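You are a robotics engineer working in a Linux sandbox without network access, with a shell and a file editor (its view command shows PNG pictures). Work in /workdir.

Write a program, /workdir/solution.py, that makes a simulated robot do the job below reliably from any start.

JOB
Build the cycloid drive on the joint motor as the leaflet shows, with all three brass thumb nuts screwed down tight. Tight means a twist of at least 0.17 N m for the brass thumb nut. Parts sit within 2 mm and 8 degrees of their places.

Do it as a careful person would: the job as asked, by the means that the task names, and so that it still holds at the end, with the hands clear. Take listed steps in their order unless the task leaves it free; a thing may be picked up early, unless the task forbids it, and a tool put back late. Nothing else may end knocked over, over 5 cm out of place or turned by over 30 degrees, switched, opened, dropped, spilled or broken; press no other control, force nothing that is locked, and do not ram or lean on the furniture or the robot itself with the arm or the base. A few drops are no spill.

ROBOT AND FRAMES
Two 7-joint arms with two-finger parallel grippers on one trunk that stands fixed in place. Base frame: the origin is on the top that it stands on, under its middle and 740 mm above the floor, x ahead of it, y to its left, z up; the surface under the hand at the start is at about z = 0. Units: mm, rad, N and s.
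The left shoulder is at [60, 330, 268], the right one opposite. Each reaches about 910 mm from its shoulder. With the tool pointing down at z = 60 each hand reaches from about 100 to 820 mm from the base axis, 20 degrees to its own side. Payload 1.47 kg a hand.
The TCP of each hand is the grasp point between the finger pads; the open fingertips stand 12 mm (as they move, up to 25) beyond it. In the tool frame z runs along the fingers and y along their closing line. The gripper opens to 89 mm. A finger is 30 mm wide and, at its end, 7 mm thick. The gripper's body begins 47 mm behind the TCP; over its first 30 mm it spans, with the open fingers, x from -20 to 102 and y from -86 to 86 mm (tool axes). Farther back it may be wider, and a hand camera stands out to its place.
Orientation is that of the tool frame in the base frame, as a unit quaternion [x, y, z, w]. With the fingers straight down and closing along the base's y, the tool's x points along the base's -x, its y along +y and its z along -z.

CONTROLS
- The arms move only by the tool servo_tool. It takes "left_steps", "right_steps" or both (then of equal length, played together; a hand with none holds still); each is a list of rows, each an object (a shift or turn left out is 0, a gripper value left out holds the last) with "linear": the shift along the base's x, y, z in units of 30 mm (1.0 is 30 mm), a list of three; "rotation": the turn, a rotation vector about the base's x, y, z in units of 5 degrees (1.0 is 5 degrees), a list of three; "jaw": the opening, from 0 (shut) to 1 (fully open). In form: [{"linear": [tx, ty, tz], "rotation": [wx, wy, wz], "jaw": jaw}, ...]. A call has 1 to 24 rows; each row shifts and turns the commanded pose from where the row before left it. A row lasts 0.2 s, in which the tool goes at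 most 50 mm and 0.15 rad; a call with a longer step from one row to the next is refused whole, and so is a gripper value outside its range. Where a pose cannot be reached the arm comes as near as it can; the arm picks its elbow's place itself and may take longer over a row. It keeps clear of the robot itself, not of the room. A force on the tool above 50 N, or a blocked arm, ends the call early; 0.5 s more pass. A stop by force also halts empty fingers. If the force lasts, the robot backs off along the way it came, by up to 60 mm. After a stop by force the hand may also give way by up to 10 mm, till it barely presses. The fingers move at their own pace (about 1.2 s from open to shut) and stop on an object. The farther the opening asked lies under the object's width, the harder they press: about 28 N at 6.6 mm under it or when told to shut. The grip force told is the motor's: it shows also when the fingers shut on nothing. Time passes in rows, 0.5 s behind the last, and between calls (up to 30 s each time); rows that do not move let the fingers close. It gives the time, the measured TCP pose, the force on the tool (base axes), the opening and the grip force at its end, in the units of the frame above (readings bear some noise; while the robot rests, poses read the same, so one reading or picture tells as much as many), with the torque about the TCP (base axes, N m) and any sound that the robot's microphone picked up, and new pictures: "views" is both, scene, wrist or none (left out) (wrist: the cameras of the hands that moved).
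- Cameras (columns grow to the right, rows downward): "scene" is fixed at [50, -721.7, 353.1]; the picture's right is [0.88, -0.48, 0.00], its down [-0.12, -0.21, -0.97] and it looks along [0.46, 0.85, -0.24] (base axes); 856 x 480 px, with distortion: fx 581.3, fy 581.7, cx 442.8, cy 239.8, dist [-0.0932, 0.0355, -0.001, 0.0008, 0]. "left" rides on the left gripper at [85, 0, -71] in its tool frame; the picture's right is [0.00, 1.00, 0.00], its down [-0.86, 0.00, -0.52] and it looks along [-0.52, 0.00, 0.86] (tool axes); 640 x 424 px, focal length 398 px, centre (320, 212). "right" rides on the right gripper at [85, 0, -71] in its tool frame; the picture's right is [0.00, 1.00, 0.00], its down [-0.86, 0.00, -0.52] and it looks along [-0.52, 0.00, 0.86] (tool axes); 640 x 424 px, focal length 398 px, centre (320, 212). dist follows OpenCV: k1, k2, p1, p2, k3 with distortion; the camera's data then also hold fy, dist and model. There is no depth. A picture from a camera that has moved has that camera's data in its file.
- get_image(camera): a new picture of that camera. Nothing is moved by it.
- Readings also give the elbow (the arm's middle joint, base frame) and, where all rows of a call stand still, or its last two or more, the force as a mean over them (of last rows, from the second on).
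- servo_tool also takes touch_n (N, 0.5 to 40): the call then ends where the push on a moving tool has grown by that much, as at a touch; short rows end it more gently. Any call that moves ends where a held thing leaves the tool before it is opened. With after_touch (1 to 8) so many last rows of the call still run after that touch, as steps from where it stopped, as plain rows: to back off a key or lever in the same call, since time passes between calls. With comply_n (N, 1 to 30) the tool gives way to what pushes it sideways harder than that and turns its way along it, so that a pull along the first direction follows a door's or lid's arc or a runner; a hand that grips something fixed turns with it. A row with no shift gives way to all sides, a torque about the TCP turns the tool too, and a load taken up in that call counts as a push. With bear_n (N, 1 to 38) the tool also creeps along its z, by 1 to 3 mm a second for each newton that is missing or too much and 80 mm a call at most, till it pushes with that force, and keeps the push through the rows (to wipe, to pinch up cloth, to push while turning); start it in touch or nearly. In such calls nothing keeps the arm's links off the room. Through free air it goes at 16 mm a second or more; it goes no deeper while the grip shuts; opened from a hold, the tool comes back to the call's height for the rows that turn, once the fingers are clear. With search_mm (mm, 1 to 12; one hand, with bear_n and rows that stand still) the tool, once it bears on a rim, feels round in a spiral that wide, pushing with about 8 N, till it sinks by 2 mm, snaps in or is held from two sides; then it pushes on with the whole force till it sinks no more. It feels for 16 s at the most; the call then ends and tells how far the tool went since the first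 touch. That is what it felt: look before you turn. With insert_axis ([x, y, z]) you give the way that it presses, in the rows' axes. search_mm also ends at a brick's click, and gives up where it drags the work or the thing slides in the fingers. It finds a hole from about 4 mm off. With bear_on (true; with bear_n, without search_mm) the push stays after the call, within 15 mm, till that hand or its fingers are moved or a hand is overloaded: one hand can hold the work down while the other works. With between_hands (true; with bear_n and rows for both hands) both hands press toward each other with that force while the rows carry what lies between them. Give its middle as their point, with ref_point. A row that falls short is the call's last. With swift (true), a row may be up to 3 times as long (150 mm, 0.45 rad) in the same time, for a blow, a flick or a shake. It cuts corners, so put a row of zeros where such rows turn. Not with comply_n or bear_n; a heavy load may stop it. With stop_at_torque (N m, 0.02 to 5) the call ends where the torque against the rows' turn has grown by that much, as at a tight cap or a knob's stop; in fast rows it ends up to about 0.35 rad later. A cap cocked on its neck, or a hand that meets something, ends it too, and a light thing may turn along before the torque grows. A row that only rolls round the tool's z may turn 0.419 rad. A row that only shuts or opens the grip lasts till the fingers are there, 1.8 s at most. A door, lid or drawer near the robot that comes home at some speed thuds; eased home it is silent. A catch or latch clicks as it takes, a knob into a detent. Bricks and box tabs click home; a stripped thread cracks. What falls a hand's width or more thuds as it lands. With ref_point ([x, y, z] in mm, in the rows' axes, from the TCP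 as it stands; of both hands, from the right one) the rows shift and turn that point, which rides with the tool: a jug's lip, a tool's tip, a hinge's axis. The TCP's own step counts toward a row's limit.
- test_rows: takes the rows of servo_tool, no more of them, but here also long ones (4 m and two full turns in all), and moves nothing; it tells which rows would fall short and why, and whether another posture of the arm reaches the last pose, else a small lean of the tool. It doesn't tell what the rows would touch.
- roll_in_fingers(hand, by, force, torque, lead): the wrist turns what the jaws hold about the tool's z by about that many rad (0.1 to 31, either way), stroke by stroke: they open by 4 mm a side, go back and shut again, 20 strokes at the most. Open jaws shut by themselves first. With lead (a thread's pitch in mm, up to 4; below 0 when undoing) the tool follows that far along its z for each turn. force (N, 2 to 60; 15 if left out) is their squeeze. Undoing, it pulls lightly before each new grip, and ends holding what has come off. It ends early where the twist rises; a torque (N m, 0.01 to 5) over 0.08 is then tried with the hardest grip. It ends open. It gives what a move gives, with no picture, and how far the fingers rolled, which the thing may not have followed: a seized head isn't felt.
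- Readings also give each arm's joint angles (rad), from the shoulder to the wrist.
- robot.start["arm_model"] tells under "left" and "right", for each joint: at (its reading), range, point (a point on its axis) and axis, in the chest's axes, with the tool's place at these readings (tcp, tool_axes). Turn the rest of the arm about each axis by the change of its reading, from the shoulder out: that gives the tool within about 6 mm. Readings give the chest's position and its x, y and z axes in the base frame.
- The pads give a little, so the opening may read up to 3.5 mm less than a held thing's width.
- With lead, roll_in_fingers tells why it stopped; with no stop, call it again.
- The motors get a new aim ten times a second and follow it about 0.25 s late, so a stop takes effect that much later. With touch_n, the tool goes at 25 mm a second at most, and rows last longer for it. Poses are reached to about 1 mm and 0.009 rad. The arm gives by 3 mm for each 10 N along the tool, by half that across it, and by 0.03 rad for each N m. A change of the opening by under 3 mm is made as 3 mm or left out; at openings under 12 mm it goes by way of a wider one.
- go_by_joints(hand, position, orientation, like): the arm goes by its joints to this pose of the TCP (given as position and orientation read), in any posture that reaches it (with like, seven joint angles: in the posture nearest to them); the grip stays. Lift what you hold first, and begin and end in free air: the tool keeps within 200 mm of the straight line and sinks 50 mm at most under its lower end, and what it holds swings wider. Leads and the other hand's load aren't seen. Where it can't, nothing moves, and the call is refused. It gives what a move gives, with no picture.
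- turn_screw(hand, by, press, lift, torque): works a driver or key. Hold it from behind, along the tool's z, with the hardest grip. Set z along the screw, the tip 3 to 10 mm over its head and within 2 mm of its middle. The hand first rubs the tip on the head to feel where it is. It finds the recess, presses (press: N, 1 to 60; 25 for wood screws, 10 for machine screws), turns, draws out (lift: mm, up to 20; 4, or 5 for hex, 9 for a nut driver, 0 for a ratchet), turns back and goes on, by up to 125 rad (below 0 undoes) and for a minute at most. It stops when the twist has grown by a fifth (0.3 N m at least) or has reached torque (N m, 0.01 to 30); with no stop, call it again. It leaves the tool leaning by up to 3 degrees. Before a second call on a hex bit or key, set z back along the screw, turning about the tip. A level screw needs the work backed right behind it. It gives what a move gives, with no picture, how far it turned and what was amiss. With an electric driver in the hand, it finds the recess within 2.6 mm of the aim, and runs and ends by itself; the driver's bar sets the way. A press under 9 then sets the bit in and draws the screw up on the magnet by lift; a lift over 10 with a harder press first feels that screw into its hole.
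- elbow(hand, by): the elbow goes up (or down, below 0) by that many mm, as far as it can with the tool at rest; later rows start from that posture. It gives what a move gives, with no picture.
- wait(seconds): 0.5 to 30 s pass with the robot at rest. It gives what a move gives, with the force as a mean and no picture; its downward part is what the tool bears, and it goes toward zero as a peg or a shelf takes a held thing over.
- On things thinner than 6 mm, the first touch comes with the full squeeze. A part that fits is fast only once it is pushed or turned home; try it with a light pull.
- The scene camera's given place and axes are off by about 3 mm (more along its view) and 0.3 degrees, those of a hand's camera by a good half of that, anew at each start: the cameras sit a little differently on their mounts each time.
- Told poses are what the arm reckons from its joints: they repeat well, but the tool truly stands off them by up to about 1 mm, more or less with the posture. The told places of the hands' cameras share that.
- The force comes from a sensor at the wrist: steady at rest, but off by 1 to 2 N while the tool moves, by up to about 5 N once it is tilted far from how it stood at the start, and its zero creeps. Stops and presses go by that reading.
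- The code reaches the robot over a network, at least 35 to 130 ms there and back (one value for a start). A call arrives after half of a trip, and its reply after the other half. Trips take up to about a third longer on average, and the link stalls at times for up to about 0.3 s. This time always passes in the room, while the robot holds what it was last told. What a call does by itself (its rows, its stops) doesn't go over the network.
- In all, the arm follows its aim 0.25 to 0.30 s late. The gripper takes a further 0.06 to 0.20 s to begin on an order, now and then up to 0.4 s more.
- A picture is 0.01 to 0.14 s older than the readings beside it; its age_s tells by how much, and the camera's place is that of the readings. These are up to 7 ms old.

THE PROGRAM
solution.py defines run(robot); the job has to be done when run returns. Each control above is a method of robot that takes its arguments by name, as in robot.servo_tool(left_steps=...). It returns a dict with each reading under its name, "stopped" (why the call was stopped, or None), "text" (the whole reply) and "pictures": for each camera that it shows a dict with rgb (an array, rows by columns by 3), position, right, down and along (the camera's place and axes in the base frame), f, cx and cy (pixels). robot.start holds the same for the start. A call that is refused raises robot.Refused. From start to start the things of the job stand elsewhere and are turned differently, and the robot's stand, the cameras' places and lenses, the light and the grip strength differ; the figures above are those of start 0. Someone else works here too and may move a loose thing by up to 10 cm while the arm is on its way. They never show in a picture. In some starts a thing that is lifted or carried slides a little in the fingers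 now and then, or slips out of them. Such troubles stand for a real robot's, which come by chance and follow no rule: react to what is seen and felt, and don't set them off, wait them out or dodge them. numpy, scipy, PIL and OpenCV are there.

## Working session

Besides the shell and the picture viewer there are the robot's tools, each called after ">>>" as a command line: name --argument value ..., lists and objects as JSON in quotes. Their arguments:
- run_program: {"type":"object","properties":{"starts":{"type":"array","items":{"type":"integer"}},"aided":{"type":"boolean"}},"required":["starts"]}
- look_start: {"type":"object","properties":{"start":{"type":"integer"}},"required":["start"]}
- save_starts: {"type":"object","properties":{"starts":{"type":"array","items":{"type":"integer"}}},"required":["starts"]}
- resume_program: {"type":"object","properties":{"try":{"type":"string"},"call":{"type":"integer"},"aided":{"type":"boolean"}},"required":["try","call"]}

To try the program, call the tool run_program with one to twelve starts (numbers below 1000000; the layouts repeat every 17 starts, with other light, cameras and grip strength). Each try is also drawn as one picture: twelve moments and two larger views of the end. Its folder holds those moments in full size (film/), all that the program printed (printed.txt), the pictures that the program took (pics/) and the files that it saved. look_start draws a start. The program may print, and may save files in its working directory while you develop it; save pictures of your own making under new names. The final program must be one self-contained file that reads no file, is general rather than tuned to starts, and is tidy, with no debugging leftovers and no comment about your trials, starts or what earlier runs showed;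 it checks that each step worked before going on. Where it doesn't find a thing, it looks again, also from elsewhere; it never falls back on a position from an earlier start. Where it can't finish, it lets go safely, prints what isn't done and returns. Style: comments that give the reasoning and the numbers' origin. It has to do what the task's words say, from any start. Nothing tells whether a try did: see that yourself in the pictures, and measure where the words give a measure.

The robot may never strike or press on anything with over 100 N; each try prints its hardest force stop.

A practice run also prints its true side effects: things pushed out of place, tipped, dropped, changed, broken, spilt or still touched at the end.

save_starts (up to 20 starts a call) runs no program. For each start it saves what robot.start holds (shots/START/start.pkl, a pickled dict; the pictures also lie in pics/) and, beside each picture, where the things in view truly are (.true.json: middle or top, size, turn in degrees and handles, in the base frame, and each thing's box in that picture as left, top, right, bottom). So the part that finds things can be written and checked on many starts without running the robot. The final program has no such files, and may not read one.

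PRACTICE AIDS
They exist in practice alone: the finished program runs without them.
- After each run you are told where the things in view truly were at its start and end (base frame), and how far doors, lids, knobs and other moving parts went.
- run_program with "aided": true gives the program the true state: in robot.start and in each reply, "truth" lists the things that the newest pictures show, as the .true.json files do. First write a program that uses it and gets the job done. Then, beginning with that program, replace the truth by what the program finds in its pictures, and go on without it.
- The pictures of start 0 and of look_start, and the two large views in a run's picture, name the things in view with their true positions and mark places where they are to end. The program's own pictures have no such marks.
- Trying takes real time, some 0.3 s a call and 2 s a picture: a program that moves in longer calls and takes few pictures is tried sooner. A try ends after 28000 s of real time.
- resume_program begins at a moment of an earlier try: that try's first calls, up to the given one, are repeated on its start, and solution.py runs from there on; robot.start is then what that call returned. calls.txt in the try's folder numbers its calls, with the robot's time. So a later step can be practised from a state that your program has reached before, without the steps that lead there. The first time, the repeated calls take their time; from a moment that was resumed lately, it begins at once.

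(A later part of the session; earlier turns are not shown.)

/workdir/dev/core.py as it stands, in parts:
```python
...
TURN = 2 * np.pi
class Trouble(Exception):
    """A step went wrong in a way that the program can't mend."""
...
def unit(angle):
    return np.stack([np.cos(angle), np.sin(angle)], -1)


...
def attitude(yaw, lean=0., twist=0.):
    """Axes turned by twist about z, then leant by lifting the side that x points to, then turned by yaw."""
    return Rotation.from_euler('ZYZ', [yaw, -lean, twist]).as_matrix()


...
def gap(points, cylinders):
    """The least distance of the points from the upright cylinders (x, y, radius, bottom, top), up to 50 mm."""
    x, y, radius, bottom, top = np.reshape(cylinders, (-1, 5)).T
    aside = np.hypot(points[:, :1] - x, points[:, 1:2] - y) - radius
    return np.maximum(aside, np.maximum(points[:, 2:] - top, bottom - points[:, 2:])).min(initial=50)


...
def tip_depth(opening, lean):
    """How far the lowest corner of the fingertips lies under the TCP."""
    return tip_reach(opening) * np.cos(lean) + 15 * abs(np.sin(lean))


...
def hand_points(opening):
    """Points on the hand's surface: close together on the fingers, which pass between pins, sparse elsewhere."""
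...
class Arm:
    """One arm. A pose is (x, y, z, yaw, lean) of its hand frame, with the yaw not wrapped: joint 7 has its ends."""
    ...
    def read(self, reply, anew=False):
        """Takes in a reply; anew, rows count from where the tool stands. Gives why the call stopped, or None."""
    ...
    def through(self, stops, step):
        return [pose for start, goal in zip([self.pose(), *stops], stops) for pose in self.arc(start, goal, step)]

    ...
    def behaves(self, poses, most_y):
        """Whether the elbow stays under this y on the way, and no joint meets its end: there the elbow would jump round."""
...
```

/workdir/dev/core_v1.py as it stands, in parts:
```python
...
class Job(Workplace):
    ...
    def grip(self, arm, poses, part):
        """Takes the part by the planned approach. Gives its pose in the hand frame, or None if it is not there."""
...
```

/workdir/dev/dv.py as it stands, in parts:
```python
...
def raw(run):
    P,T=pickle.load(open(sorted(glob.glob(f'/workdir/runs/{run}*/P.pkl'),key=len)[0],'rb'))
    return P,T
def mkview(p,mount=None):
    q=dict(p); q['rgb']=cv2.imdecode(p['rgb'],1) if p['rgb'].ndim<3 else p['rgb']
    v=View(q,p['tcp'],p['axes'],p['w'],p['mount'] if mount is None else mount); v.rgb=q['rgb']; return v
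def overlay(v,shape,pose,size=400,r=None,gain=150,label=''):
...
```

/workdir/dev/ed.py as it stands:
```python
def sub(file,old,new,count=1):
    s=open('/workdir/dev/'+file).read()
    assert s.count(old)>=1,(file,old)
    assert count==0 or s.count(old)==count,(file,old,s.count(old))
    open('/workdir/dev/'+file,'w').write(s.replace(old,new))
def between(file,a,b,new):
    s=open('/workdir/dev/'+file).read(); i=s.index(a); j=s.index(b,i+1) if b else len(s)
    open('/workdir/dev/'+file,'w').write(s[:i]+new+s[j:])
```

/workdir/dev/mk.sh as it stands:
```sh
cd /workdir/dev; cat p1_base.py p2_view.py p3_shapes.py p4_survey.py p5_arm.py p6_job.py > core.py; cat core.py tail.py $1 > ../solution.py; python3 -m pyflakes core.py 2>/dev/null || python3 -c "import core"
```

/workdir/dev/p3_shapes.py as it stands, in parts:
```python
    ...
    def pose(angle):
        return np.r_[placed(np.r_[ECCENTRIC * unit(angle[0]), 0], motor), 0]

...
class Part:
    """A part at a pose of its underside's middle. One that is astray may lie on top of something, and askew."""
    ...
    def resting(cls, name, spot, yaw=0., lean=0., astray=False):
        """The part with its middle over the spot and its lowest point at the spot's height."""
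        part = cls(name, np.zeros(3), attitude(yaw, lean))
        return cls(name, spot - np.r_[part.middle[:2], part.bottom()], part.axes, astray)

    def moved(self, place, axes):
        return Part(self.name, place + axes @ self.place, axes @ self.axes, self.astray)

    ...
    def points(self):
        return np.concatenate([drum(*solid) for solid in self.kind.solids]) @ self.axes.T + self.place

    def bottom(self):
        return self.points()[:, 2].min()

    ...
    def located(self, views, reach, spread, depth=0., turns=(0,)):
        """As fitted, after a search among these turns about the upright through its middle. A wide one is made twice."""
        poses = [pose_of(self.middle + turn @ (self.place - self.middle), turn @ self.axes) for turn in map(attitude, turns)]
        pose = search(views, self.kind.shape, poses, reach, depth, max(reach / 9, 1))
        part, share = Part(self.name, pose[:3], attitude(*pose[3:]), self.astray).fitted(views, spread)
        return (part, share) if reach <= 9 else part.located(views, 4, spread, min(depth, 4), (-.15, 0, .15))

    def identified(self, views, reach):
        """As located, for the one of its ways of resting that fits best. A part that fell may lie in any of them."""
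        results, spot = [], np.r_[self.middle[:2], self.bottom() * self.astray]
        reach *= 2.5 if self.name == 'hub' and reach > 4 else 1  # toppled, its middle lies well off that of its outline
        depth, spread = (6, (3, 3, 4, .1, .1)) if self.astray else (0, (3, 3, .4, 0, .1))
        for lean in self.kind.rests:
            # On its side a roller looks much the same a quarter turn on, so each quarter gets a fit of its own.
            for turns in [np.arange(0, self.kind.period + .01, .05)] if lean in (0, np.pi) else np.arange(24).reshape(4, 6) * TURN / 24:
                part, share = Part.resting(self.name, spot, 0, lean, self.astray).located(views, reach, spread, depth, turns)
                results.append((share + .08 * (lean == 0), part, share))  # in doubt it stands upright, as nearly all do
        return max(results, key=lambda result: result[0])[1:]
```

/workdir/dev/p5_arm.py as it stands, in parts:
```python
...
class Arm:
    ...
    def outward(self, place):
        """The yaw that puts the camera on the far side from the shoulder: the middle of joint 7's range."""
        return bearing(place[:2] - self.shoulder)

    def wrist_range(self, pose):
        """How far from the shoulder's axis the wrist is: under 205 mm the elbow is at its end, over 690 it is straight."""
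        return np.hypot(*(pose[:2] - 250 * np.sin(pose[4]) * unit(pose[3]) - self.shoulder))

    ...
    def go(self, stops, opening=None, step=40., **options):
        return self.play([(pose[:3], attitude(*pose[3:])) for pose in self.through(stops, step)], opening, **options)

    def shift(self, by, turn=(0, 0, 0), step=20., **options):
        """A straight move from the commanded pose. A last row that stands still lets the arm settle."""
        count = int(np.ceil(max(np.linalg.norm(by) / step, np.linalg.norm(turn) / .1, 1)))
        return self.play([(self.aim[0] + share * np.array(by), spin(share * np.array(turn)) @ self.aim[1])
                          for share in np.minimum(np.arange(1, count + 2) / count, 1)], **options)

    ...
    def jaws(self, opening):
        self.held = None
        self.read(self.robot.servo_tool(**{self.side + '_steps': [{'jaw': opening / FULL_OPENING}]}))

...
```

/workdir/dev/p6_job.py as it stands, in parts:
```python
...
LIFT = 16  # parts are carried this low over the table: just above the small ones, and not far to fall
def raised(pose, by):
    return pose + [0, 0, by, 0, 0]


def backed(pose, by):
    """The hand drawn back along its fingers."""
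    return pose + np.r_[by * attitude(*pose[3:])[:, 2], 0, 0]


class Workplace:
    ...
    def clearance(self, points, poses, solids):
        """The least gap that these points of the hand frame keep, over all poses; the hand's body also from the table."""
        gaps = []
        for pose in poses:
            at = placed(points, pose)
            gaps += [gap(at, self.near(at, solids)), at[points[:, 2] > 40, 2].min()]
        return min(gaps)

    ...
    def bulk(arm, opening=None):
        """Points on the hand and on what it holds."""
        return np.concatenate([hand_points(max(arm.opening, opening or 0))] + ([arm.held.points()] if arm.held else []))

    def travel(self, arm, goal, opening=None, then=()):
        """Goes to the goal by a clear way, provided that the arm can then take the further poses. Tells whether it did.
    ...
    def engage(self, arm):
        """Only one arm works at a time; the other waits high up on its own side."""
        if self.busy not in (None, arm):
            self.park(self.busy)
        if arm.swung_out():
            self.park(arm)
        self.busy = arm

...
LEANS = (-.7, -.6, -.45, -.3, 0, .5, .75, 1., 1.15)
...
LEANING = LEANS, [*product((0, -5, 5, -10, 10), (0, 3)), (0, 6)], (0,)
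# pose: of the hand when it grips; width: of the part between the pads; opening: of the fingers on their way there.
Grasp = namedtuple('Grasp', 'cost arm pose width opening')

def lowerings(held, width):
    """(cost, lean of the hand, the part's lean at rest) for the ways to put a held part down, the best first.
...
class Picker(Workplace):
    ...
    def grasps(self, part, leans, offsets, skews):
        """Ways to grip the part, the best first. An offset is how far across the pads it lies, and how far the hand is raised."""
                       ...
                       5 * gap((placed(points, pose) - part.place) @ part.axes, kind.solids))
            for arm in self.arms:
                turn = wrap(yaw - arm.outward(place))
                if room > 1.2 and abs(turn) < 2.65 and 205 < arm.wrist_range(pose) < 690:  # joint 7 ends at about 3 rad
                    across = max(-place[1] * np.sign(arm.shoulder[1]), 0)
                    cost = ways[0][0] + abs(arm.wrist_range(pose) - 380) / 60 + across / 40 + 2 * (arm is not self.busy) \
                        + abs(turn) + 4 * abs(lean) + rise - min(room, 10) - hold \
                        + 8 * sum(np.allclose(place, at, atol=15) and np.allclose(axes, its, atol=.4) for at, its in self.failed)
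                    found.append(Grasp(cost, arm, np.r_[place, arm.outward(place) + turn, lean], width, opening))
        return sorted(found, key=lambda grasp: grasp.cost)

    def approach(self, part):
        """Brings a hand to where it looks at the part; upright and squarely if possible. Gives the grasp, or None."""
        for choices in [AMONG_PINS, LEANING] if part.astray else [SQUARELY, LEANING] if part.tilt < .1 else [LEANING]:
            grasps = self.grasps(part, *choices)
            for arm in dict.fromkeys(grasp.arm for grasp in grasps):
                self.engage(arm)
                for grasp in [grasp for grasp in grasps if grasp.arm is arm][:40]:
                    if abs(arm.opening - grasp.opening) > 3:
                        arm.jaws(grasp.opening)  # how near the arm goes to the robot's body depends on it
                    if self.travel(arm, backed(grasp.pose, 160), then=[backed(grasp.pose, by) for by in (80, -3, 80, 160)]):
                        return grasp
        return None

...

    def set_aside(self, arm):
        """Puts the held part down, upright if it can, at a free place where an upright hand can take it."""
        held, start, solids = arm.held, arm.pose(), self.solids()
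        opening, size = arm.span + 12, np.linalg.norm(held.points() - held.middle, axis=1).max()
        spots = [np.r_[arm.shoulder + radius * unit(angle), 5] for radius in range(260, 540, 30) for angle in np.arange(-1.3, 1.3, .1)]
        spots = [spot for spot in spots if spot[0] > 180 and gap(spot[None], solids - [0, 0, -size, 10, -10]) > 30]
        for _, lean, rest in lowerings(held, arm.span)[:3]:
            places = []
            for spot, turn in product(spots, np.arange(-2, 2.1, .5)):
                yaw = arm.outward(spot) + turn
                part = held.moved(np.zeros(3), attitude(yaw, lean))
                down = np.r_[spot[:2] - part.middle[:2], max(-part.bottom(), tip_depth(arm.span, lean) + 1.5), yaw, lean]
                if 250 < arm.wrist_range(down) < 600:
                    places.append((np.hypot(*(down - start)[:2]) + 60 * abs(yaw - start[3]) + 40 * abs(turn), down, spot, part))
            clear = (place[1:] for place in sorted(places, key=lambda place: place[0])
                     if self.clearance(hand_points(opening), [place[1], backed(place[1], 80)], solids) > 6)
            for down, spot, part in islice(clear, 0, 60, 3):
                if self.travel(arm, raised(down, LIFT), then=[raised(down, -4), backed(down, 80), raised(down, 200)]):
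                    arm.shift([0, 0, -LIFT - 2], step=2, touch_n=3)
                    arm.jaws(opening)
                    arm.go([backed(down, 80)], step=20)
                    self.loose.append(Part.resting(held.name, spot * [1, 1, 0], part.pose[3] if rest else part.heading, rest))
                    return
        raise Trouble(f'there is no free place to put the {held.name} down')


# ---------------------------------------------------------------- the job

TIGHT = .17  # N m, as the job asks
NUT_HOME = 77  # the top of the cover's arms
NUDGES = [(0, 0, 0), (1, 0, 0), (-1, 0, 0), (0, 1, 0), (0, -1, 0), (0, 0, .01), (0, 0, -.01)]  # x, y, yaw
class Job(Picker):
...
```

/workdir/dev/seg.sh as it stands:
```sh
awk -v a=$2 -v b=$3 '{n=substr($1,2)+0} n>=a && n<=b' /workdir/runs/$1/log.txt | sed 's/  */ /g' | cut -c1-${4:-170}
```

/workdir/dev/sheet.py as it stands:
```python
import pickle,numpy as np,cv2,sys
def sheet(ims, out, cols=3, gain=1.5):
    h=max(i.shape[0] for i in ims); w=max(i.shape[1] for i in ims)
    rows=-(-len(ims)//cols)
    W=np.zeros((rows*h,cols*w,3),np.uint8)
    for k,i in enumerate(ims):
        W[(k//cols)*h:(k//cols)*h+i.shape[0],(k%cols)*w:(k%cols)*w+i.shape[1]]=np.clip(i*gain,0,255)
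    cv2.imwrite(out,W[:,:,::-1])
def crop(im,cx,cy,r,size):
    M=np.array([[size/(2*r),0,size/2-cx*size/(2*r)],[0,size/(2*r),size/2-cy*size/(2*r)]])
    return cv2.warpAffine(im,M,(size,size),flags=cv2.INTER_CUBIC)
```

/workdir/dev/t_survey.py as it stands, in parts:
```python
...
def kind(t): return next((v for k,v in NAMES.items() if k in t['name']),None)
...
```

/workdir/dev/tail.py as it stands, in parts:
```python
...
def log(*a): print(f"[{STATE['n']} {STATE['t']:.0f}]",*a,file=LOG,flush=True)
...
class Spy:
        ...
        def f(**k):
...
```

```bash
cd /workdir/runs; for d in 031_* 034_* 038_*; do echo $d $(stat -c %y $d/solution.py | cut -c12-19) $(ls -lt --time-style=full-iso $d/pics | tail -1 | cut -d: -f1-3 | awk '{print substr($7,1,8)}') $(stat -c %y $d/log.txt | cut -c12-19) $(stat -c %y $d/film.png | cut -c12-19); done; cd ../dev; sh seg.sh 038_start50 486 497; sh seg.sh 038_start50 566 592 | cut -c1-150 | head -60;  sh seg.sh 038_start50 687 707 | cut -c1-150 | head -40
```

```text
031_start18 07:51:13 00:00:00 08:20:45 00:00:00
031_start19 07:50:38 00:00:00 08:22:08 00:00:00
031_start20 07:50:40 00:00:00 08:27:07 00:00:00
031_start21 07:51:12 00:00:00 08:24:19 00:00:00
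031_start28 07:50:42 00:00:00 08:33:44 00:00:00
031_start29 07:50:39 00:00:00 08:28:24 00:00:00
034_start30 09:37:18 00:00:00 10:02:15 00:00:00
034_start32 09:37:08 00:00:00 10:10:02 00:00:00
034_start33 09:37:15 00:00:00 10:02:01 00:00:00
034_start34 09:37:16 00:00:00 10:15:29 00:00:00
038_start40 10:56:00 00:00:00 11:44:13 00:00:00
038_start47 10:55:57 00:00:00 11:56:23 00:00:00
038_start49 10:56:01 00:00:00 11:52:23 00:00:00
038_start50 10:56:03 00:00:00 11:47:05 00:00:00
[486 543] located hub [509.56 -74.97 35.99] tilt 0.00 yaw 0.10 d [-0.01 0. -0. ] share 0.80
[486 543] located hub [510.29 -83.09 17.12] tilt 2.05 yaw 1.34 d [-0.39 -0.96 0.01] share 0.35
[486 543] located hub [523.94 -78.68 17.09] tilt 2.05 yaw 2.35 d [-1.3 1.25 -0.01] share 0.42
[486 543] located hub [515.63 -67.18 17.07] tilt 2.05 yaw -2.18 d [-1.39 1.41 -0.02] share 0.32
[486 543] located hub [501.53 -60.9 17.1 ] tilt 2.05 yaw -0.54 d [-0.11 -0.02 -0. ] share 0.43
[486 543] located hub [512.65 -71.91 13.83] tilt 3.14 yaw -1.05 d [-0. -0.03 -0.08] share 0.65
[486 543] identified hub [509.56 -74.97 35.99] tilt 0.00 yaw 0.10 share 0.80
[489 547] identified hub [509.54 -74.94 35.98] tilt 0.00 yaw 0.48 share 0.80
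[494 556] servo_tool right {'touch_n': 10} [509.5, -74.7, 102.5] [0.2, 0.1, -0.5] 0.0 stopped in row 10 (right hand): the held thing left the tool; the commanded pose is 
[494 556] play RAISED Missed()
[566 654] likeliest hub [ 0.33 346. -72. 46. ]
[566 654] likeliest hub [ 0.34 332. -92. 54. ]
[566 654] likeliest hub [ 0.3 346. -72. 62. ]
[566 654] likeliest hub [ 0.27 332. -80. 70. ]
[566 654] likeliest hub [ 0.26 346. -80. 78. ]
[566 654] likeliest hub [ 0.27 350. -82. 86. ]
[566 654] likeliest hub [ 0.25 348. -68. 94. ]
[566 654] located hub* [351.41 -69.31 77.74] tilt 0.03 yaw 0.87 d [-2.16 0.17 -4.07] share 0.33
[566 654] located hub* [340.53 -69.12 65.87] tilt 2.10 yaw 0.78 d [-0.19 0.09 -0.47] share 0.31
[566 654] located hub* [331.67 -69.61 58.16] tilt 2.08 yaw 2.11 d [ 0.29 -0.18 0.49] share 0.38
[566 654] located hub* [332.77 -79.82 57.01] tilt 2.03 yaw -2.37 d [ 1.15 0.14 -0.1 ] share 0.36
[566 654] located hub* [336.26 -80.33 59.52] tilt 2.06 yaw -1.30 d [-4.26 -0.96 2.79] share 0.38
[566 654] located hub* [343.03 -83.83 54.62] tilt 3.11 yaw 1.60 d [-0.83 -0.66 -4.2 ] share 0.27
[566 654] identified hub* [351.41 -69.31 77.74] tilt 0.03 yaw 0.87 share 0.33
[566 654] located hub* [344.02 -88.99 82.64] tilt 0.03 yaw -0.01 d [-0.06 0.14 -0.42] share 0.34
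[566 654] located hub* [340.19 -69.65 64.75] tilt 2.09 yaw 0.11 d [ 0. 2.07 -4.63] share 0.37
[566 654] located hub* [327.11 -69.08 67.3 ] tilt 2.09 yaw 2.47 d [-1.93 0.23 2.01] share 0.41
[566 654] located hub* [332.18 -72.7 67.06] tilt 2.06 yaw -3.03 d [-4.16 -0.98 2.73] share 0.30
[566 654] located hub* [339.88 -81. 68.54] tilt 2.12 yaw -1.17 d [ 0.36 -0.71 3.84] share 0.34
[566 654] located hub* [341.96 -87.87 59.72] tilt 3.04 yaw -2.03 d [ 4.32 0.67 -2.8 ] share 0.28
[566 654] identified hub* [344.02 -88.99 82.64] tilt 0.03 yaw -0.01 share 0.34
[566 654] likeliest hub [ 0.42 482. 44. 3. ]
[566 654] located hub* [476.13 43.83 29.95] tilt 0.04 yaw 0.55 d [ 0.83 2.09 -2.27] share 0.38
[566 654] located hub* [465.27 36.46 16.43] tilt 2.05 yaw 0.92 d [-4.11 -3.5 3. ] share 0.66
[566 654] located hub* [482.68 39. 15.16] tilt 1.99 yaw 2.65 d [0.04 0.03 0.06] share 0.39
[566 654] located hub* [479.03 56.29 11.44] tilt 2.06 yaw -2.00 d [ 1.81 0.51 -2.64] share 0.42
[566 654] located hub* [475.61 56.9 10.27] tilt 2.08 yaw -1.31 d [ 0.67 1.92 -4.74] share 0.39
[566 654] located hub* [472.91 45.66 10.9 ] tilt 3.06 yaw 1.03 d [-0.47 -0.22 -0.14] share 0.33
[566 654] identified hub* [465.27 36.46 16.43] tilt 2.05 yaw 0.92 share 0.66
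[566 654] likeliest hub [ 0.24 360. 218. 3. ]
[566 654] located hub* [355.32 217.17 26.06] tilt 0.08 yaw 0.72 d [ 0.13 -0.57 -4.74] share 0.19
[566 654] located hub* [338.02 195.47 8.35] tilt 2.04 yaw 0.49 d [-0.46 -1.74 -6.13] share 0.16
[566 654] located hub* [349.7 196.17 18.98] tilt 1.97 yaw 2.06 d [-0.57 -5.08 -4.6 ] share 0.20
[566 654] located hub* [351.3 220.01 31.68] tilt 2.02 yaw -2.29 d [ 3.25 -0.47 5.53] share 0.18
[566 654] located hub* [334.8 226.72 12.13] tilt 2.06 yaw -1.18 d [-1.94 -1.94 -1.95] share 0.21
[566 654] located hub* [360.43 209.61 6.39] tilt 3.09 yaw 2.75 d [-0.02 -0.24 -2.85] share 0.11
[566 654] identified hub* [355.32 217.17 26.06] tilt 0.08 yaw 0.72 share 0.19
[566 654] likeliest hub [ 0.23 402. -16. 3. ]
[566 654] located hub* [386.71 -39.07 42.39] tilt 0.05 yaw 0.65 d [ 1.89 -0.97 4.19] share 0.22
[566 654] located hub* [381.46 -23.4 12.73] tilt 2.01 yaw 0.95 d [-0.42 0.55 -0.78] share 0.23
[566 654] located hub* [375.82 -36.32 11.69] tilt 2.07 yaw 2.86 d [-3.06 1.83 -1.36] share 0.26
[566 654] located hub* [379.62 -41.73 26.88] tilt 2.02 yaw -2.56 d [ 0.01 -3.5 1.03] share 0.28
[566 654] located hub* [382.94 -35.28 30.54] tilt 2.09 yaw -0.92 d [ 2.57 -1.96 5.13] share 0.27
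[566 654] located hub* [380.87 -40.63 18.77] tilt 3.09 yaw 2.10 d [-1.13 -1.18 -2.21] share 0.24
[566 654] identified hub* [386.71 -39.07 42.39] tilt 0.05 yaw 0.65 share 0.22
[566 654] hunt hub* [465.27 36.46 16.43] tilt 2.05 yaw 0.92
[569 690] approach hub* [465.27 36.46 16.43] tilt 2.05 yaw 0.92 right [457.12 25.7 37.53 0.92 0. ] cost 11.9 elbow [ 159. -260. 540.] swing -14
[571 691] located hub* [473.85 45.05 37.76] tilt 0.08 yaw 0.05 d [ 0.49 -1.32 -1.3 ] share 0.37
[571 691] located hub* [465.05 35.16 12.45] tilt 2.08 yaw 0.92 d [0.12 0.18 0.9 ] share 0.78
[571 691] located hub* [473.58 39.09 8.31] tilt 2.08 yaw 1.40 d [-4.41 -0.09 -5.82] share 0.48
[571 691] located hub* [480.5 47.45 18.42] tilt 2.10 yaw 2.99 d [-1.83 -1.75 -0.87] share 0.29
[571 691] located hub* [469.45 54.99 24.61] tilt 2.00 yaw -0.82 d [1.27 1.07 4.73] share 0.45
[571 691] located hub* [477.57 51.53 1.25] tilt 3.02 yaw -2.29 d [-0.74 -0.66 -4.63] share 0.43
[571 691] identified hub* [465.05 35.16 12.45] tilt 2.08 yaw 0.92 share 0.78
[574 696] identified hub* [465.27 36.78 15.7 ] tilt 2.03 yaw 0.83 share 0.46
[579 706] pick hub* [ 13.1 0. -21.36] tilt 2.04 yaw -0.00 w 23.5 at [457.8 26.1 82.5]
[584 713] set_aside hub [389.45 85.16 17.1 ] tilt 2.05 yaw 0.90 hand [381.31 74.9 118.73 0.9 0. ]
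[586 717] approach hub [389.45 85.16 17.1 ] tilt 2.05 yaw 0.90 right [380.42 73.81 33.22 0.9 0.5 ] cost 10.6 elbow [ 27.8 -339. 564. ] swing 20
[588 718] located hub [395.17 95.08 36. ] tilt 0.00 yaw 0.55 d [0.15 0.09 0. ] share 0.39
[588 718] located hub [389.45 85.53 17. ] tilt 2.05 yaw 0.90 d [ 0. -0.07 -0.05] share 0.72
[687 888] set_aside hub [398.39 98.5 17.1 ] tilt 2.05 yaw 0.90 hand [389.97 87.89 118.45 0.9 0. ]
[691 901] ELBOW [ 92. 282.1 560.1] forecast [-117. 95. 309.] most 395 [341.88 26.89 173.64 0.9 0.5 ] [ 0.28 0.02 0.78 2.21 -0.52 1.18 2.23]
[691 901] approach hub [398.39 98.5 17.1 ] tilt 2.05 yaw 0.90 left [389.4 87.11 33.22 0.9 0.5 ] cost 10.7 elbow [ 92. 282.1 560.1] swing -9
[693 902] located hub [402.64 107.27 36. ] tilt 0.00 yaw 0.05 d [-0.97 0.88 -0. ] share 0.36
[693 902] located hub [396.96 97.91 17.08] tilt 2.05 yaw 0.89 d [-4.08 -0.55 -0.05] share 0.71
[693 902] located hub [406.99 106.42 17.09] tilt 2.05 yaw 2.80 d [ 1.23 3.31 -0.01] share 0.26
[693 902] located hub [411.2 107.49 17.08] tilt 2.05 yaw 3.03 d [ 2.25 3.06 -0.01] share 0.34
[693 902] located hub [401.71 114.37 17.1 ] tilt 2.05 yaw -1.19 d [-3.38 0.75 -0.02] share 0.39
[693 902] located hub [402.14 104.86 13.95] tilt 3.14 yaw -2.50 d [-0.35 -0.23 -0.03] share 0.44
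[693 902] identified hub [396.96 97.91 17.08] tilt 2.05 yaw 0.89 share 0.71
[696 906] identified hub [394.58 99.69 17.15] tilt 2.05 yaw 0.84 share 0.44
[701 914] pick hub [ 5.3 0. -20.84] tilt 1.55 yaw 0.00 w 23.5 at [371.7 71.3 72.4]
[704 918] servo_tool left {'touch_n': 3} [388.7, 87.4, 32.9] [-0.8, -0.3, 0.1] 23.5 stopped in row 10 (left hand): the force on the tool changed by as
[706 921] set_aside hub [398.39 98.5 17.1 ] tilt 2.05 yaw 0.90 hand [365.45 56.98 103.06 0.9 0.5 ]
```

```bash
cd /workdir/dev; cat dv.py; python3 - <<'E'
import pickle
P,T=pickle.load(open('/workdir/runs/038_start50/P.pkl','rb'))
for t in T:
    if 'hub' in t['name'] and 570<t['n']<720: print(t)
E
```

```text
import pickle,glob,sys,time
from sheet import *
exec(open('/workdir/dev/core.py').read())
np.set_printoptions(suppress=True, precision=2, linewidth=190)
def raw(run):
    P,T=pickle.load(open(sorted(glob.glob(f'/workdir/runs/{run}*/P.pkl'),key=len)[0],'rb'))
    return P,T
def mkview(p,mount=None):
    q=dict(p); q['rgb']=cv2.imdecode(p['rgb'],1) if p['rgb'].ndim<3 else p['rgb']
    v=View(q,p['tcp'],p['axes'],p['w'],p['mount'] if mount is None else mount); v.rgb=q['rgb']; return v
def overlay(v,shape,pose,size=400,r=None,gain=150,label=''):
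    pts,px,n,looks=sighted(v,shape,pose); sh,st=nearest_edges(v,px,n,looks,2)
    if not len(px): px=v.project(pose[None,:3]); r=r or 80
    c=(px.min(0)+px.max(0))/2; r=r or np.ptp(px,axis=0).max()*.62+6
    im=np.ascontiguousarray(np.clip(crop(v.image*(.75+.25*v.free[...,None]).astype('f4'),c[0],c[1],r,size)*gain,0,255).astype(np.uint8))
    for p,s,w in zip(px,sh,st):
        q=(p-c)*size/(2*r)+size/2; cv2.circle(im,tuple(int(x) for x in np.round(q)),1,(0,255,0) if w>2*FAINT and abs(s)<1.2 else (255,0,255),-1)
    cv2.putText(im,label,(3,14),0,.45,(255,255,0))
    return im
def show_fits(run,ns=None,cols=5,size=320,out='/workdir/pics/s.png'):
    P,T=raw(run); ims=[]
    for n,p in P.items():
        if ns is None or n in ns:
            for name,p0,p1,sh,hand in p.get('fits',[]):
                v=mkview(p)
                if hand: v.in_hand()
                ims.append(overlay(v,KINDS[name].shape,p1,size,label=f'{n} {name} {sh:.2f}'))
    sheet(ims,out,cols,1)
def fits_of(run,ns,size=300):
    P,T=raw(run); ims=[]
    for n in ns:
        p=P[n]
        for name,p0,p1,sh,hand in p.get('fits',[]):
            v=mkview(p)
            if hand:
                v.in_hand()
                t=min(p['truth'] or [],key=lambda t:np.linalg.norm(t['centre']-p['tcp']+[0,0,20]),default=None)
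                if t: print(run,n,name,'fit',p1,'true centre',(t['centre']-p['tcp'])@p['axes'],t['tilt'],t['name'])
            ims.append(overlay(v,KINDS[name].shape,p1,size,label=f'{run[-2:]} {n} {name} {sh:.2f}'))
    return ims
{'name': 'output hub', 'centre': [471.0, 43.0, 22.0], 'size': [54.0, 54.0, 50.0], 'yaw': -21.0, 'tilt': 118, 'foot_top_z': [-23.0, 66.0], 'n': 576}
{'name': 'output hub', 'centre': [472.0, 43.0, 21.0], 'size': [54.0, 54.0, 50.0], 'yaw': -21.0, 'tilt': 118, 'foot_top_z': [-23.0, 66.0], 'n': 577}
{'name': 'output hub', 'centre': [471.0, 45.0, 21.0], 'size': [54.0, 54.0, 50.0], 'yaw': -20.0, 'tilt': 118, 'foot_top_z': [-23.0, 66.0], 'n': 578}
{'name': 'output hub', 'centre': [471.0, 44.0, 67.0], 'size': [54.0, 54.0, 50.0], 'yaw': -20.0, 'tilt': 118, 'foot_top_z': [22.0, 111.0], 'n': 579}
{'name': 'output hub', 'centre': [471.0, 44.0, 66.0], 'size': [54.0, 54.0, 50.0], 'yaw': -20.0, 'tilt': 118, 'foot_top_z': [22.0, 111.0], 'n': 580}
{'name': 'output hub', 'centre': [396.0, 93.0, 40.0], 'size': [54.0, 54.0, 50.0], 'yaw': -21.0, 'tilt': 118, 'foot_top_z': [-5.0, 85.0], 'n': 581}
{'name': 'output hub', 'centre': [395.0, 93.0, 22.0], 'size': [54.0, 54.0, 50.0], 'yaw': -21.0, 'tilt': 118, 'foot_top_z': [-23.0, 66.0], 'n': 582}
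{'name': 'output hub', 'centre': [395.0, 93.0, 21.0], 'size': [54.0, 54.0, 50.0], 'yaw': -21.0, 'tilt': 118, 'foot_top_z': [-23.0, 66.0], 'n': 680}
{'name': 'output hub', 'centre': [395.0, 94.0, 21.0], 'size': [54.0, 54.0, 50.0], 'yaw': -22.0, 'tilt': 118, 'foot_top_z': [-23.0, 66.0], 'n': 681}
{'name': 'output hub', 'centre': [394.0, 94.0, 66.0], 'size': [54.0, 54.0, 50.0], 'yaw': -22.0, 'tilt': 118, 'foot_top_z': [22.0, 111.0], 'n': 683}
{'name': 'output hub', 'centre': [404.0, 106.0, 41.0], 'size': [54.0, 54.0, 50.0], 'yaw': -22.0, 'tilt': 118, 'foot_top_z': [-4.0, 85.0], 'n': 684}
{'name': 'output hub', 'centre': [403.0, 106.0, 23.0], 'size': [54.0, 54.0, 50.0], 'yaw': -22.0, 'tilt': 118, 'foot_top_z': [-22.0, 67.0], 'n': 685}
{'name': 'output hub', 'centre': [403.0, 106.0, 21.0], 'size': [54.0, 54.0, 50.0], 'yaw': -21.0, 'tilt': 118, 'foot_top_z': [-23.0, 66.0], 'n': 699}
{'name': 'output hub', 'centre': [400.0, 108.0, 21.0], 'size': [54.0, 54.0, 50.0], 'yaw': -22.0, 'tilt': 118, 'foot_top_z': [-23.0, 66.0], 'n': 700}
{'name': 'output hub', 'centre': [387.0, 90.0, 61.0], 'size': [54.0, 54.0, 50.0], 'yaw': -22.0, 'tilt': 118, 'foot_top_z': [17.0, 106.0], 'n': 701}
{'name': 'output hub', 'centre': [387.0, 91.0, 61.0], 'size': [54.0, 54.0, 50.0], 'yaw': -22.0, 'tilt': 118, 'foot_top_z': [16.0, 106.0], 'n': 702}
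{'name': 'output hub', 'centre': [402.0, 109.0, 22.0], 'size': [54.0, 54.0, 50.0], 'yaw': -24.0, 'tilt': 118, 'foot_top_z': [-23.0, 66.0], 'n': 719}
```

```bash
cd /workdir/dev; python3 - <<'E'
from dv import *
P,T=raw('038_start50'); ims=[]
for n in (571,574,588,591,693,696):
    p=P[n]; f=max([f for f in p['fits'] if 1.5<f[2][4]<2.5],key=lambda f:f[3]); v=mkview(p)
    ims.append(overlay(v,hub_shape,f[2],400,label=f'{n} {f[3]:.2f}'))
    e=(v.eye-f[2][:3])@attitude(*f[2][3:]); print(n,e,f[2])
sheet(ims,'/workdir/pics/s.png',3,1)
E
```

```text
571 [ 185.37   12.4  -151.84] [484.15  60.1   30.04   0.92   2.08  -0.06]
574 [ 86.84   5.11 -85.72] [487.03  60.54  31.76   0.83   2.03   0.02]
588 [252.2   -0.46 -39.27] [409.27 110.58  33.6    0.9    2.05   0.  ]
591 [137.21  -4.66 -41.43] [408.21 112.05  33.64   0.79   2.05   0.  ]
693 [251.73  -1.69 -39.79] [416.95 122.82  33.68   0.89   2.05  -0.  ]
696 [137.52  -3.83 -40.85] [415.96 123.42  33.75   0.84   2.05   0.  ]
```

View /workdir/pics/s.png

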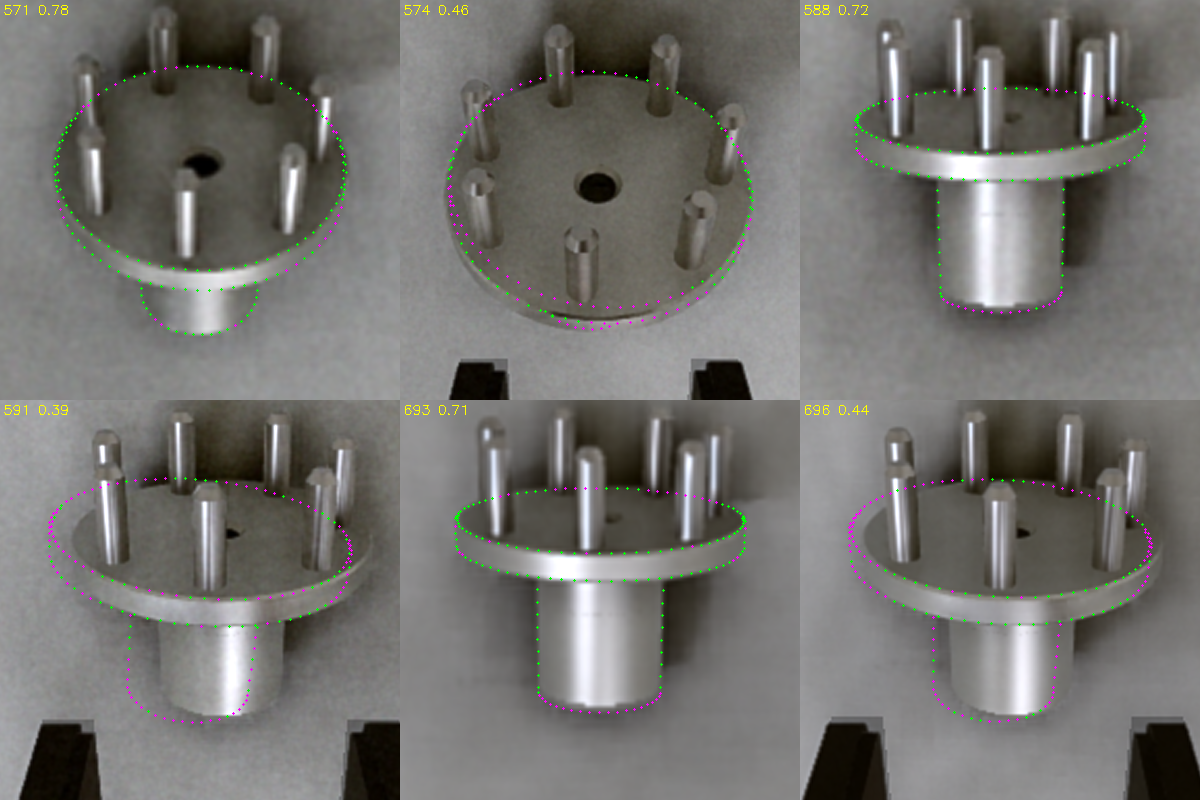

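```bash
cd /workdir/dev; python3 - <<'E'
from ed import *
between('p3_shapes.py','''        results, spot = [], np.r_[self.middle[:2], self.bottom() * self.astray]''',None,'''        guesses, spot = [(self, (0,))], np.r_[self.middle[:2], self.bottom() * self.astray]
        reach *= 2.5 if self.name == 'hub' and reach > 4 else 1  # toppled, its middle lies well off that of its outline
        depth, spread = (6, (3, 3, 4, .1, .1)) if self.astray else (0, (3, 3, .4, 0, .1))
        for lean in self.kind.rests:
            # On its side a roller looks much the same a quarter turn on, so each quarter gets a fit of its own.
            groups = [np.arange(0, self.kind.period + .01, .05)] if lean in (0, np.pi) else np.arange(24).reshape(4, 6) * TURN / 24
            guesses += [(Part.resting(self.name, spot, 0, lean, self.astray), turns) for turns in groups]
        results = [guess.located(views, reach, spread, depth, turns) for guess, turns in guesses]
        return max(results, key=lambda result: result[1] + .08 * (abs(result[0].tilt - self.tilt) < .3))  # in doubt, as thought
''')
sub('p5_arm.py','3.19','3.16',2)
sub('p6_job.py','''# pose: of the hand when it grips; width: of the part between the pads; opening: of the fingers on their way there.
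Grasp = namedtuple('Grasp', 'cost arm pose width opening')''','''# pose: of the hand when it grips; width: of the part between the pads; opening: of the fingers on their way there;
# rest: the lean at which the part can be put down from this grip.
Grasp = namedtuple('Grasp', 'cost arm pose width opening rest')''')
sub('p6_job.py','lean], width, opening))','lean], width, opening, ways[0][2]))')
sub('p6_job.py','''            for arm in dict.fromkeys(grasp.arm for grasp in grasps):
                self.engage(arm)
                for grasp in [grasp for grasp in grasps if grasp.arm is arm][:40]:
''','''            for arm, rest in dict.fromkeys((grasp.arm, grasp.rest) for grasp in grasps):
                self.engage(arm)
                for grasp in [grasp for grasp in grasps if (grasp.arm, grasp.rest) == (arm, rest)][:30]:
''')
between('p6_job.py','    def set_aside(','''

# ---------------------------------------------------------------- the job''','''    def set_aside(self, arm):
        """Puts the held part down at a free place: upright if it can, else so that the next grip can stand it up."""
        held, start, solids = arm.held, arm.pose(), self.solids()
        opening, size = arm.span + 12, np.linalg.norm(held.points() - held.middle, axis=1).max()
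        spots = [np.r_[arm.shoulder + radius * unit(angle), 0] for radius in range(310, 540, 30) for angle in np.arange(-1.3, 1.3, .1)]
        spots = [spot for spot in spots if spot[0] > 180 and gap(spot[None], solids - [0, 0, -size, 10, -10]) > 30]

        def suits(down, laid):
            return self.clearance(hand_points(opening), [down, backed(down, 80)], solids) > 6 \\
                and (laid.tilt < .1 or any(grasp.rest == 0 for grasp in self.grasps(laid, LEANS, [(0, 3)], (0,))))

        for _, lean, rest in lowerings(held, arm.span):
            places = []
            for spot, turn in product(spots, np.arange(-2, 2.1, .5)):
                yaw = arm.outward(spot) + turn
                part = held.moved(np.zeros(3), attitude(yaw, lean))
                down = np.r_[(spot - part.middle)[:2], max(-part.bottom(), tip_depth(arm.span, lean) + 1.5), yaw, lean]
                if 250 < arm.wrist_range(down) < 600:
                    laid = Part.resting(held.name, spot, part.pose[3] if rest else part.heading, rest)
                    places.append((np.hypot(*(down - start)[:2]) + 60 * abs(yaw - start[3]) + 40 * abs(turn), down, laid))
            nearest = sorted(places, key=lambda place: place[0])[::3]  # neighbours mostly fail alike
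            for _, down, laid in islice((place for place in nearest if suits(*place[1:])), 20):
                if self.travel(arm, raised(down, LIFT), then=[raised(down, -4), backed(down, 80), raised(down, 200)]):
                    arm.shift([0, 0, -LIFT - 2], step=2, touch_n=3)
                    arm.jaws(opening)
                    arm.go([backed(down, 80)], step=20)
                    self.loose.append(laid)
                    return
        raise Trouble(f'there is no free place to put the {held.name} down')
''')
E
cat exp_stress.py; sh mk.sh
```

```text
# practice only: lets parts go on the way, to exercise the recovery
DROPS={'roller':3,'small bearing':1,'disc':1,'hub':1,'large bearing':1,'cover':1,'nut':2}; ROLLERS=3; NUTS=2
RNG=np.random.default_rng(int(time.time()*1000)%2**32)
_carry=Job.carry; _play=Arm.play; ARMED={'on':False,'last':False}
def carry(self,arm,seat):
    ARMED['on']=DROPS[seat.name]>0 and not ARMED['last']; ARMED['last']=ARMED['on']
    try: return _carry(self,arm,seat)
    finally: ARMED['on']=False
def play(self,frames,opening=None,**o):
    if not(ARMED['on'] and self.held): return _play(self,frames,opening,**o)
    ARMED['on']=False; DROPS[self.held.name]-=1; k=int(len(frames)*RNG.uniform(0,1)**.6); name=self.held.name; self.held=None
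    if k>1: _play(self,frames[:k-1])
    _play(self,frames[max(k-1,0):k+1],opening=self.span+8); log('DROPPED',name,self.place); self.aim=self.place,self.axes
    raise Missed
Job.carry=carry; Arm.play=play
_build=Job.build; COUNT={'roller':0,'nut':0}
def build(self,name,at,yaw=0.):
    if name in COUNT:
        COUNT[name]+=1
        if COUNT[name]>{'roller':ROLLERS,'nut':NUTS}[name]: return
    return _build(self,name,at,yaw)
Job.build=build
def screw_down(self,arm):
    arm.held=None; arm.read(self.robot.roll_in_fingers(hand=arm.side,by=6,force=15,torque=.25,lead=1),anew=True); return True
Job.screw_down=screw_down
_sits=Job.sits
def sits(self,arm,seat):
    if seat.name=='nut': seat=Part('nut',np.r_[seat.place[:2],81.5],seat.axes)
    return _sits(self,arm,seat)
Job.sits=sits
```

```bash
cd /workdir/dev; cat > exp_stress.py <<'E'
# practice only: lets parts go on the way, to exercise the recovery
ROLLERS=0; NUTS=2
RNG=np.random.default_rng(int(time.time()*1000)%2**32)
_carry=Job.carry; _play=Arm.play; ARMED={'on':False,'due':False,'surveys':0}
def carry(self,arm,seat):
    ARMED['on']=ARMED['due']; ARMED['due']=False; ARMED['job']=self
    try: return _carry(self,arm,seat)
    finally: ARMED['on']=False
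def play(self,frames,opening=None,**o):
    if not(ARMED['on'] and self.held): return _play(self,frames,opening,**o)
    ARMED['on']=False; held=self.held; name=held.name; pts=Job.bulk(self); self.held=None; job=ARMED['job']
    d=np.cumsum(np.linalg.norm(np.diff([self.place]+[f[0] for f in frames],axis=0),axis=1)); k=min(int(np.searchsorted(d,RNG.uniform(.05,1)*min(280,d[-1]))),len(frames)-1)
    if k>1: _play(self,frames[:k-1])
    lean=0
    if name=='hub' or RNG.random()<.4 and name not in('cover','disc'):
        p=self.pose(); goal=p+[0,0,15,0,.85]
        if job.clearance(pts,[goal,(p+goal)/2],job.solids())>5 and self.behaves(self.through([goal],20),STATE['most']): self.go([goal]); lean=1
    _play(self,[self.aim] if lean else frames[max(k-1,0):k+1],opening=self.span+14); log('DROPPED',name,self.place,lean); self.aim=self.place,self.axes
    if lean: self.go([p+[0,0,60,0,0]])
    raise Missed
Job.carry=carry; Arm.play=play
_survey=Job.survey
def survey(self):
    ARMED['surveys']+=1
    if ARMED['surveys']>3: raise Trouble('GAVE UP')
    _survey(self)
Job.survey=survey
_build=Job.build; COUNT={'roller':0,'nut':0}
def build(self,name,at,yaw=0.):
    if name in COUNT:
        COUNT[name]+=1
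        if COUNT[name]>{'roller':ROLLERS,'nut':NUTS}[name]: return
    ARMED.update(due=True,surveys=0)
    r=_build(self,name,at,yaw); log('BUILT False',name); return r
Job.build=build
def screw_down(self,arm):
    arm.held=None; arm.read(self.robot.roll_in_fingers(hand=arm.side,by=6,force=15,torque=.25,lead=1),anew=True); return True
Job.screw_down=screw_down
_sits=Job.sits
def sits(self,arm,seat):
    if seat.name=='nut': seat=Part('nut',np.r_[seat.place[:2],81.5],seat.axes)
    return _sits(self,arm,seat)
Job.sits=sits
E
sh mk.sh exp_stress.py
```

```text
(no output)
```

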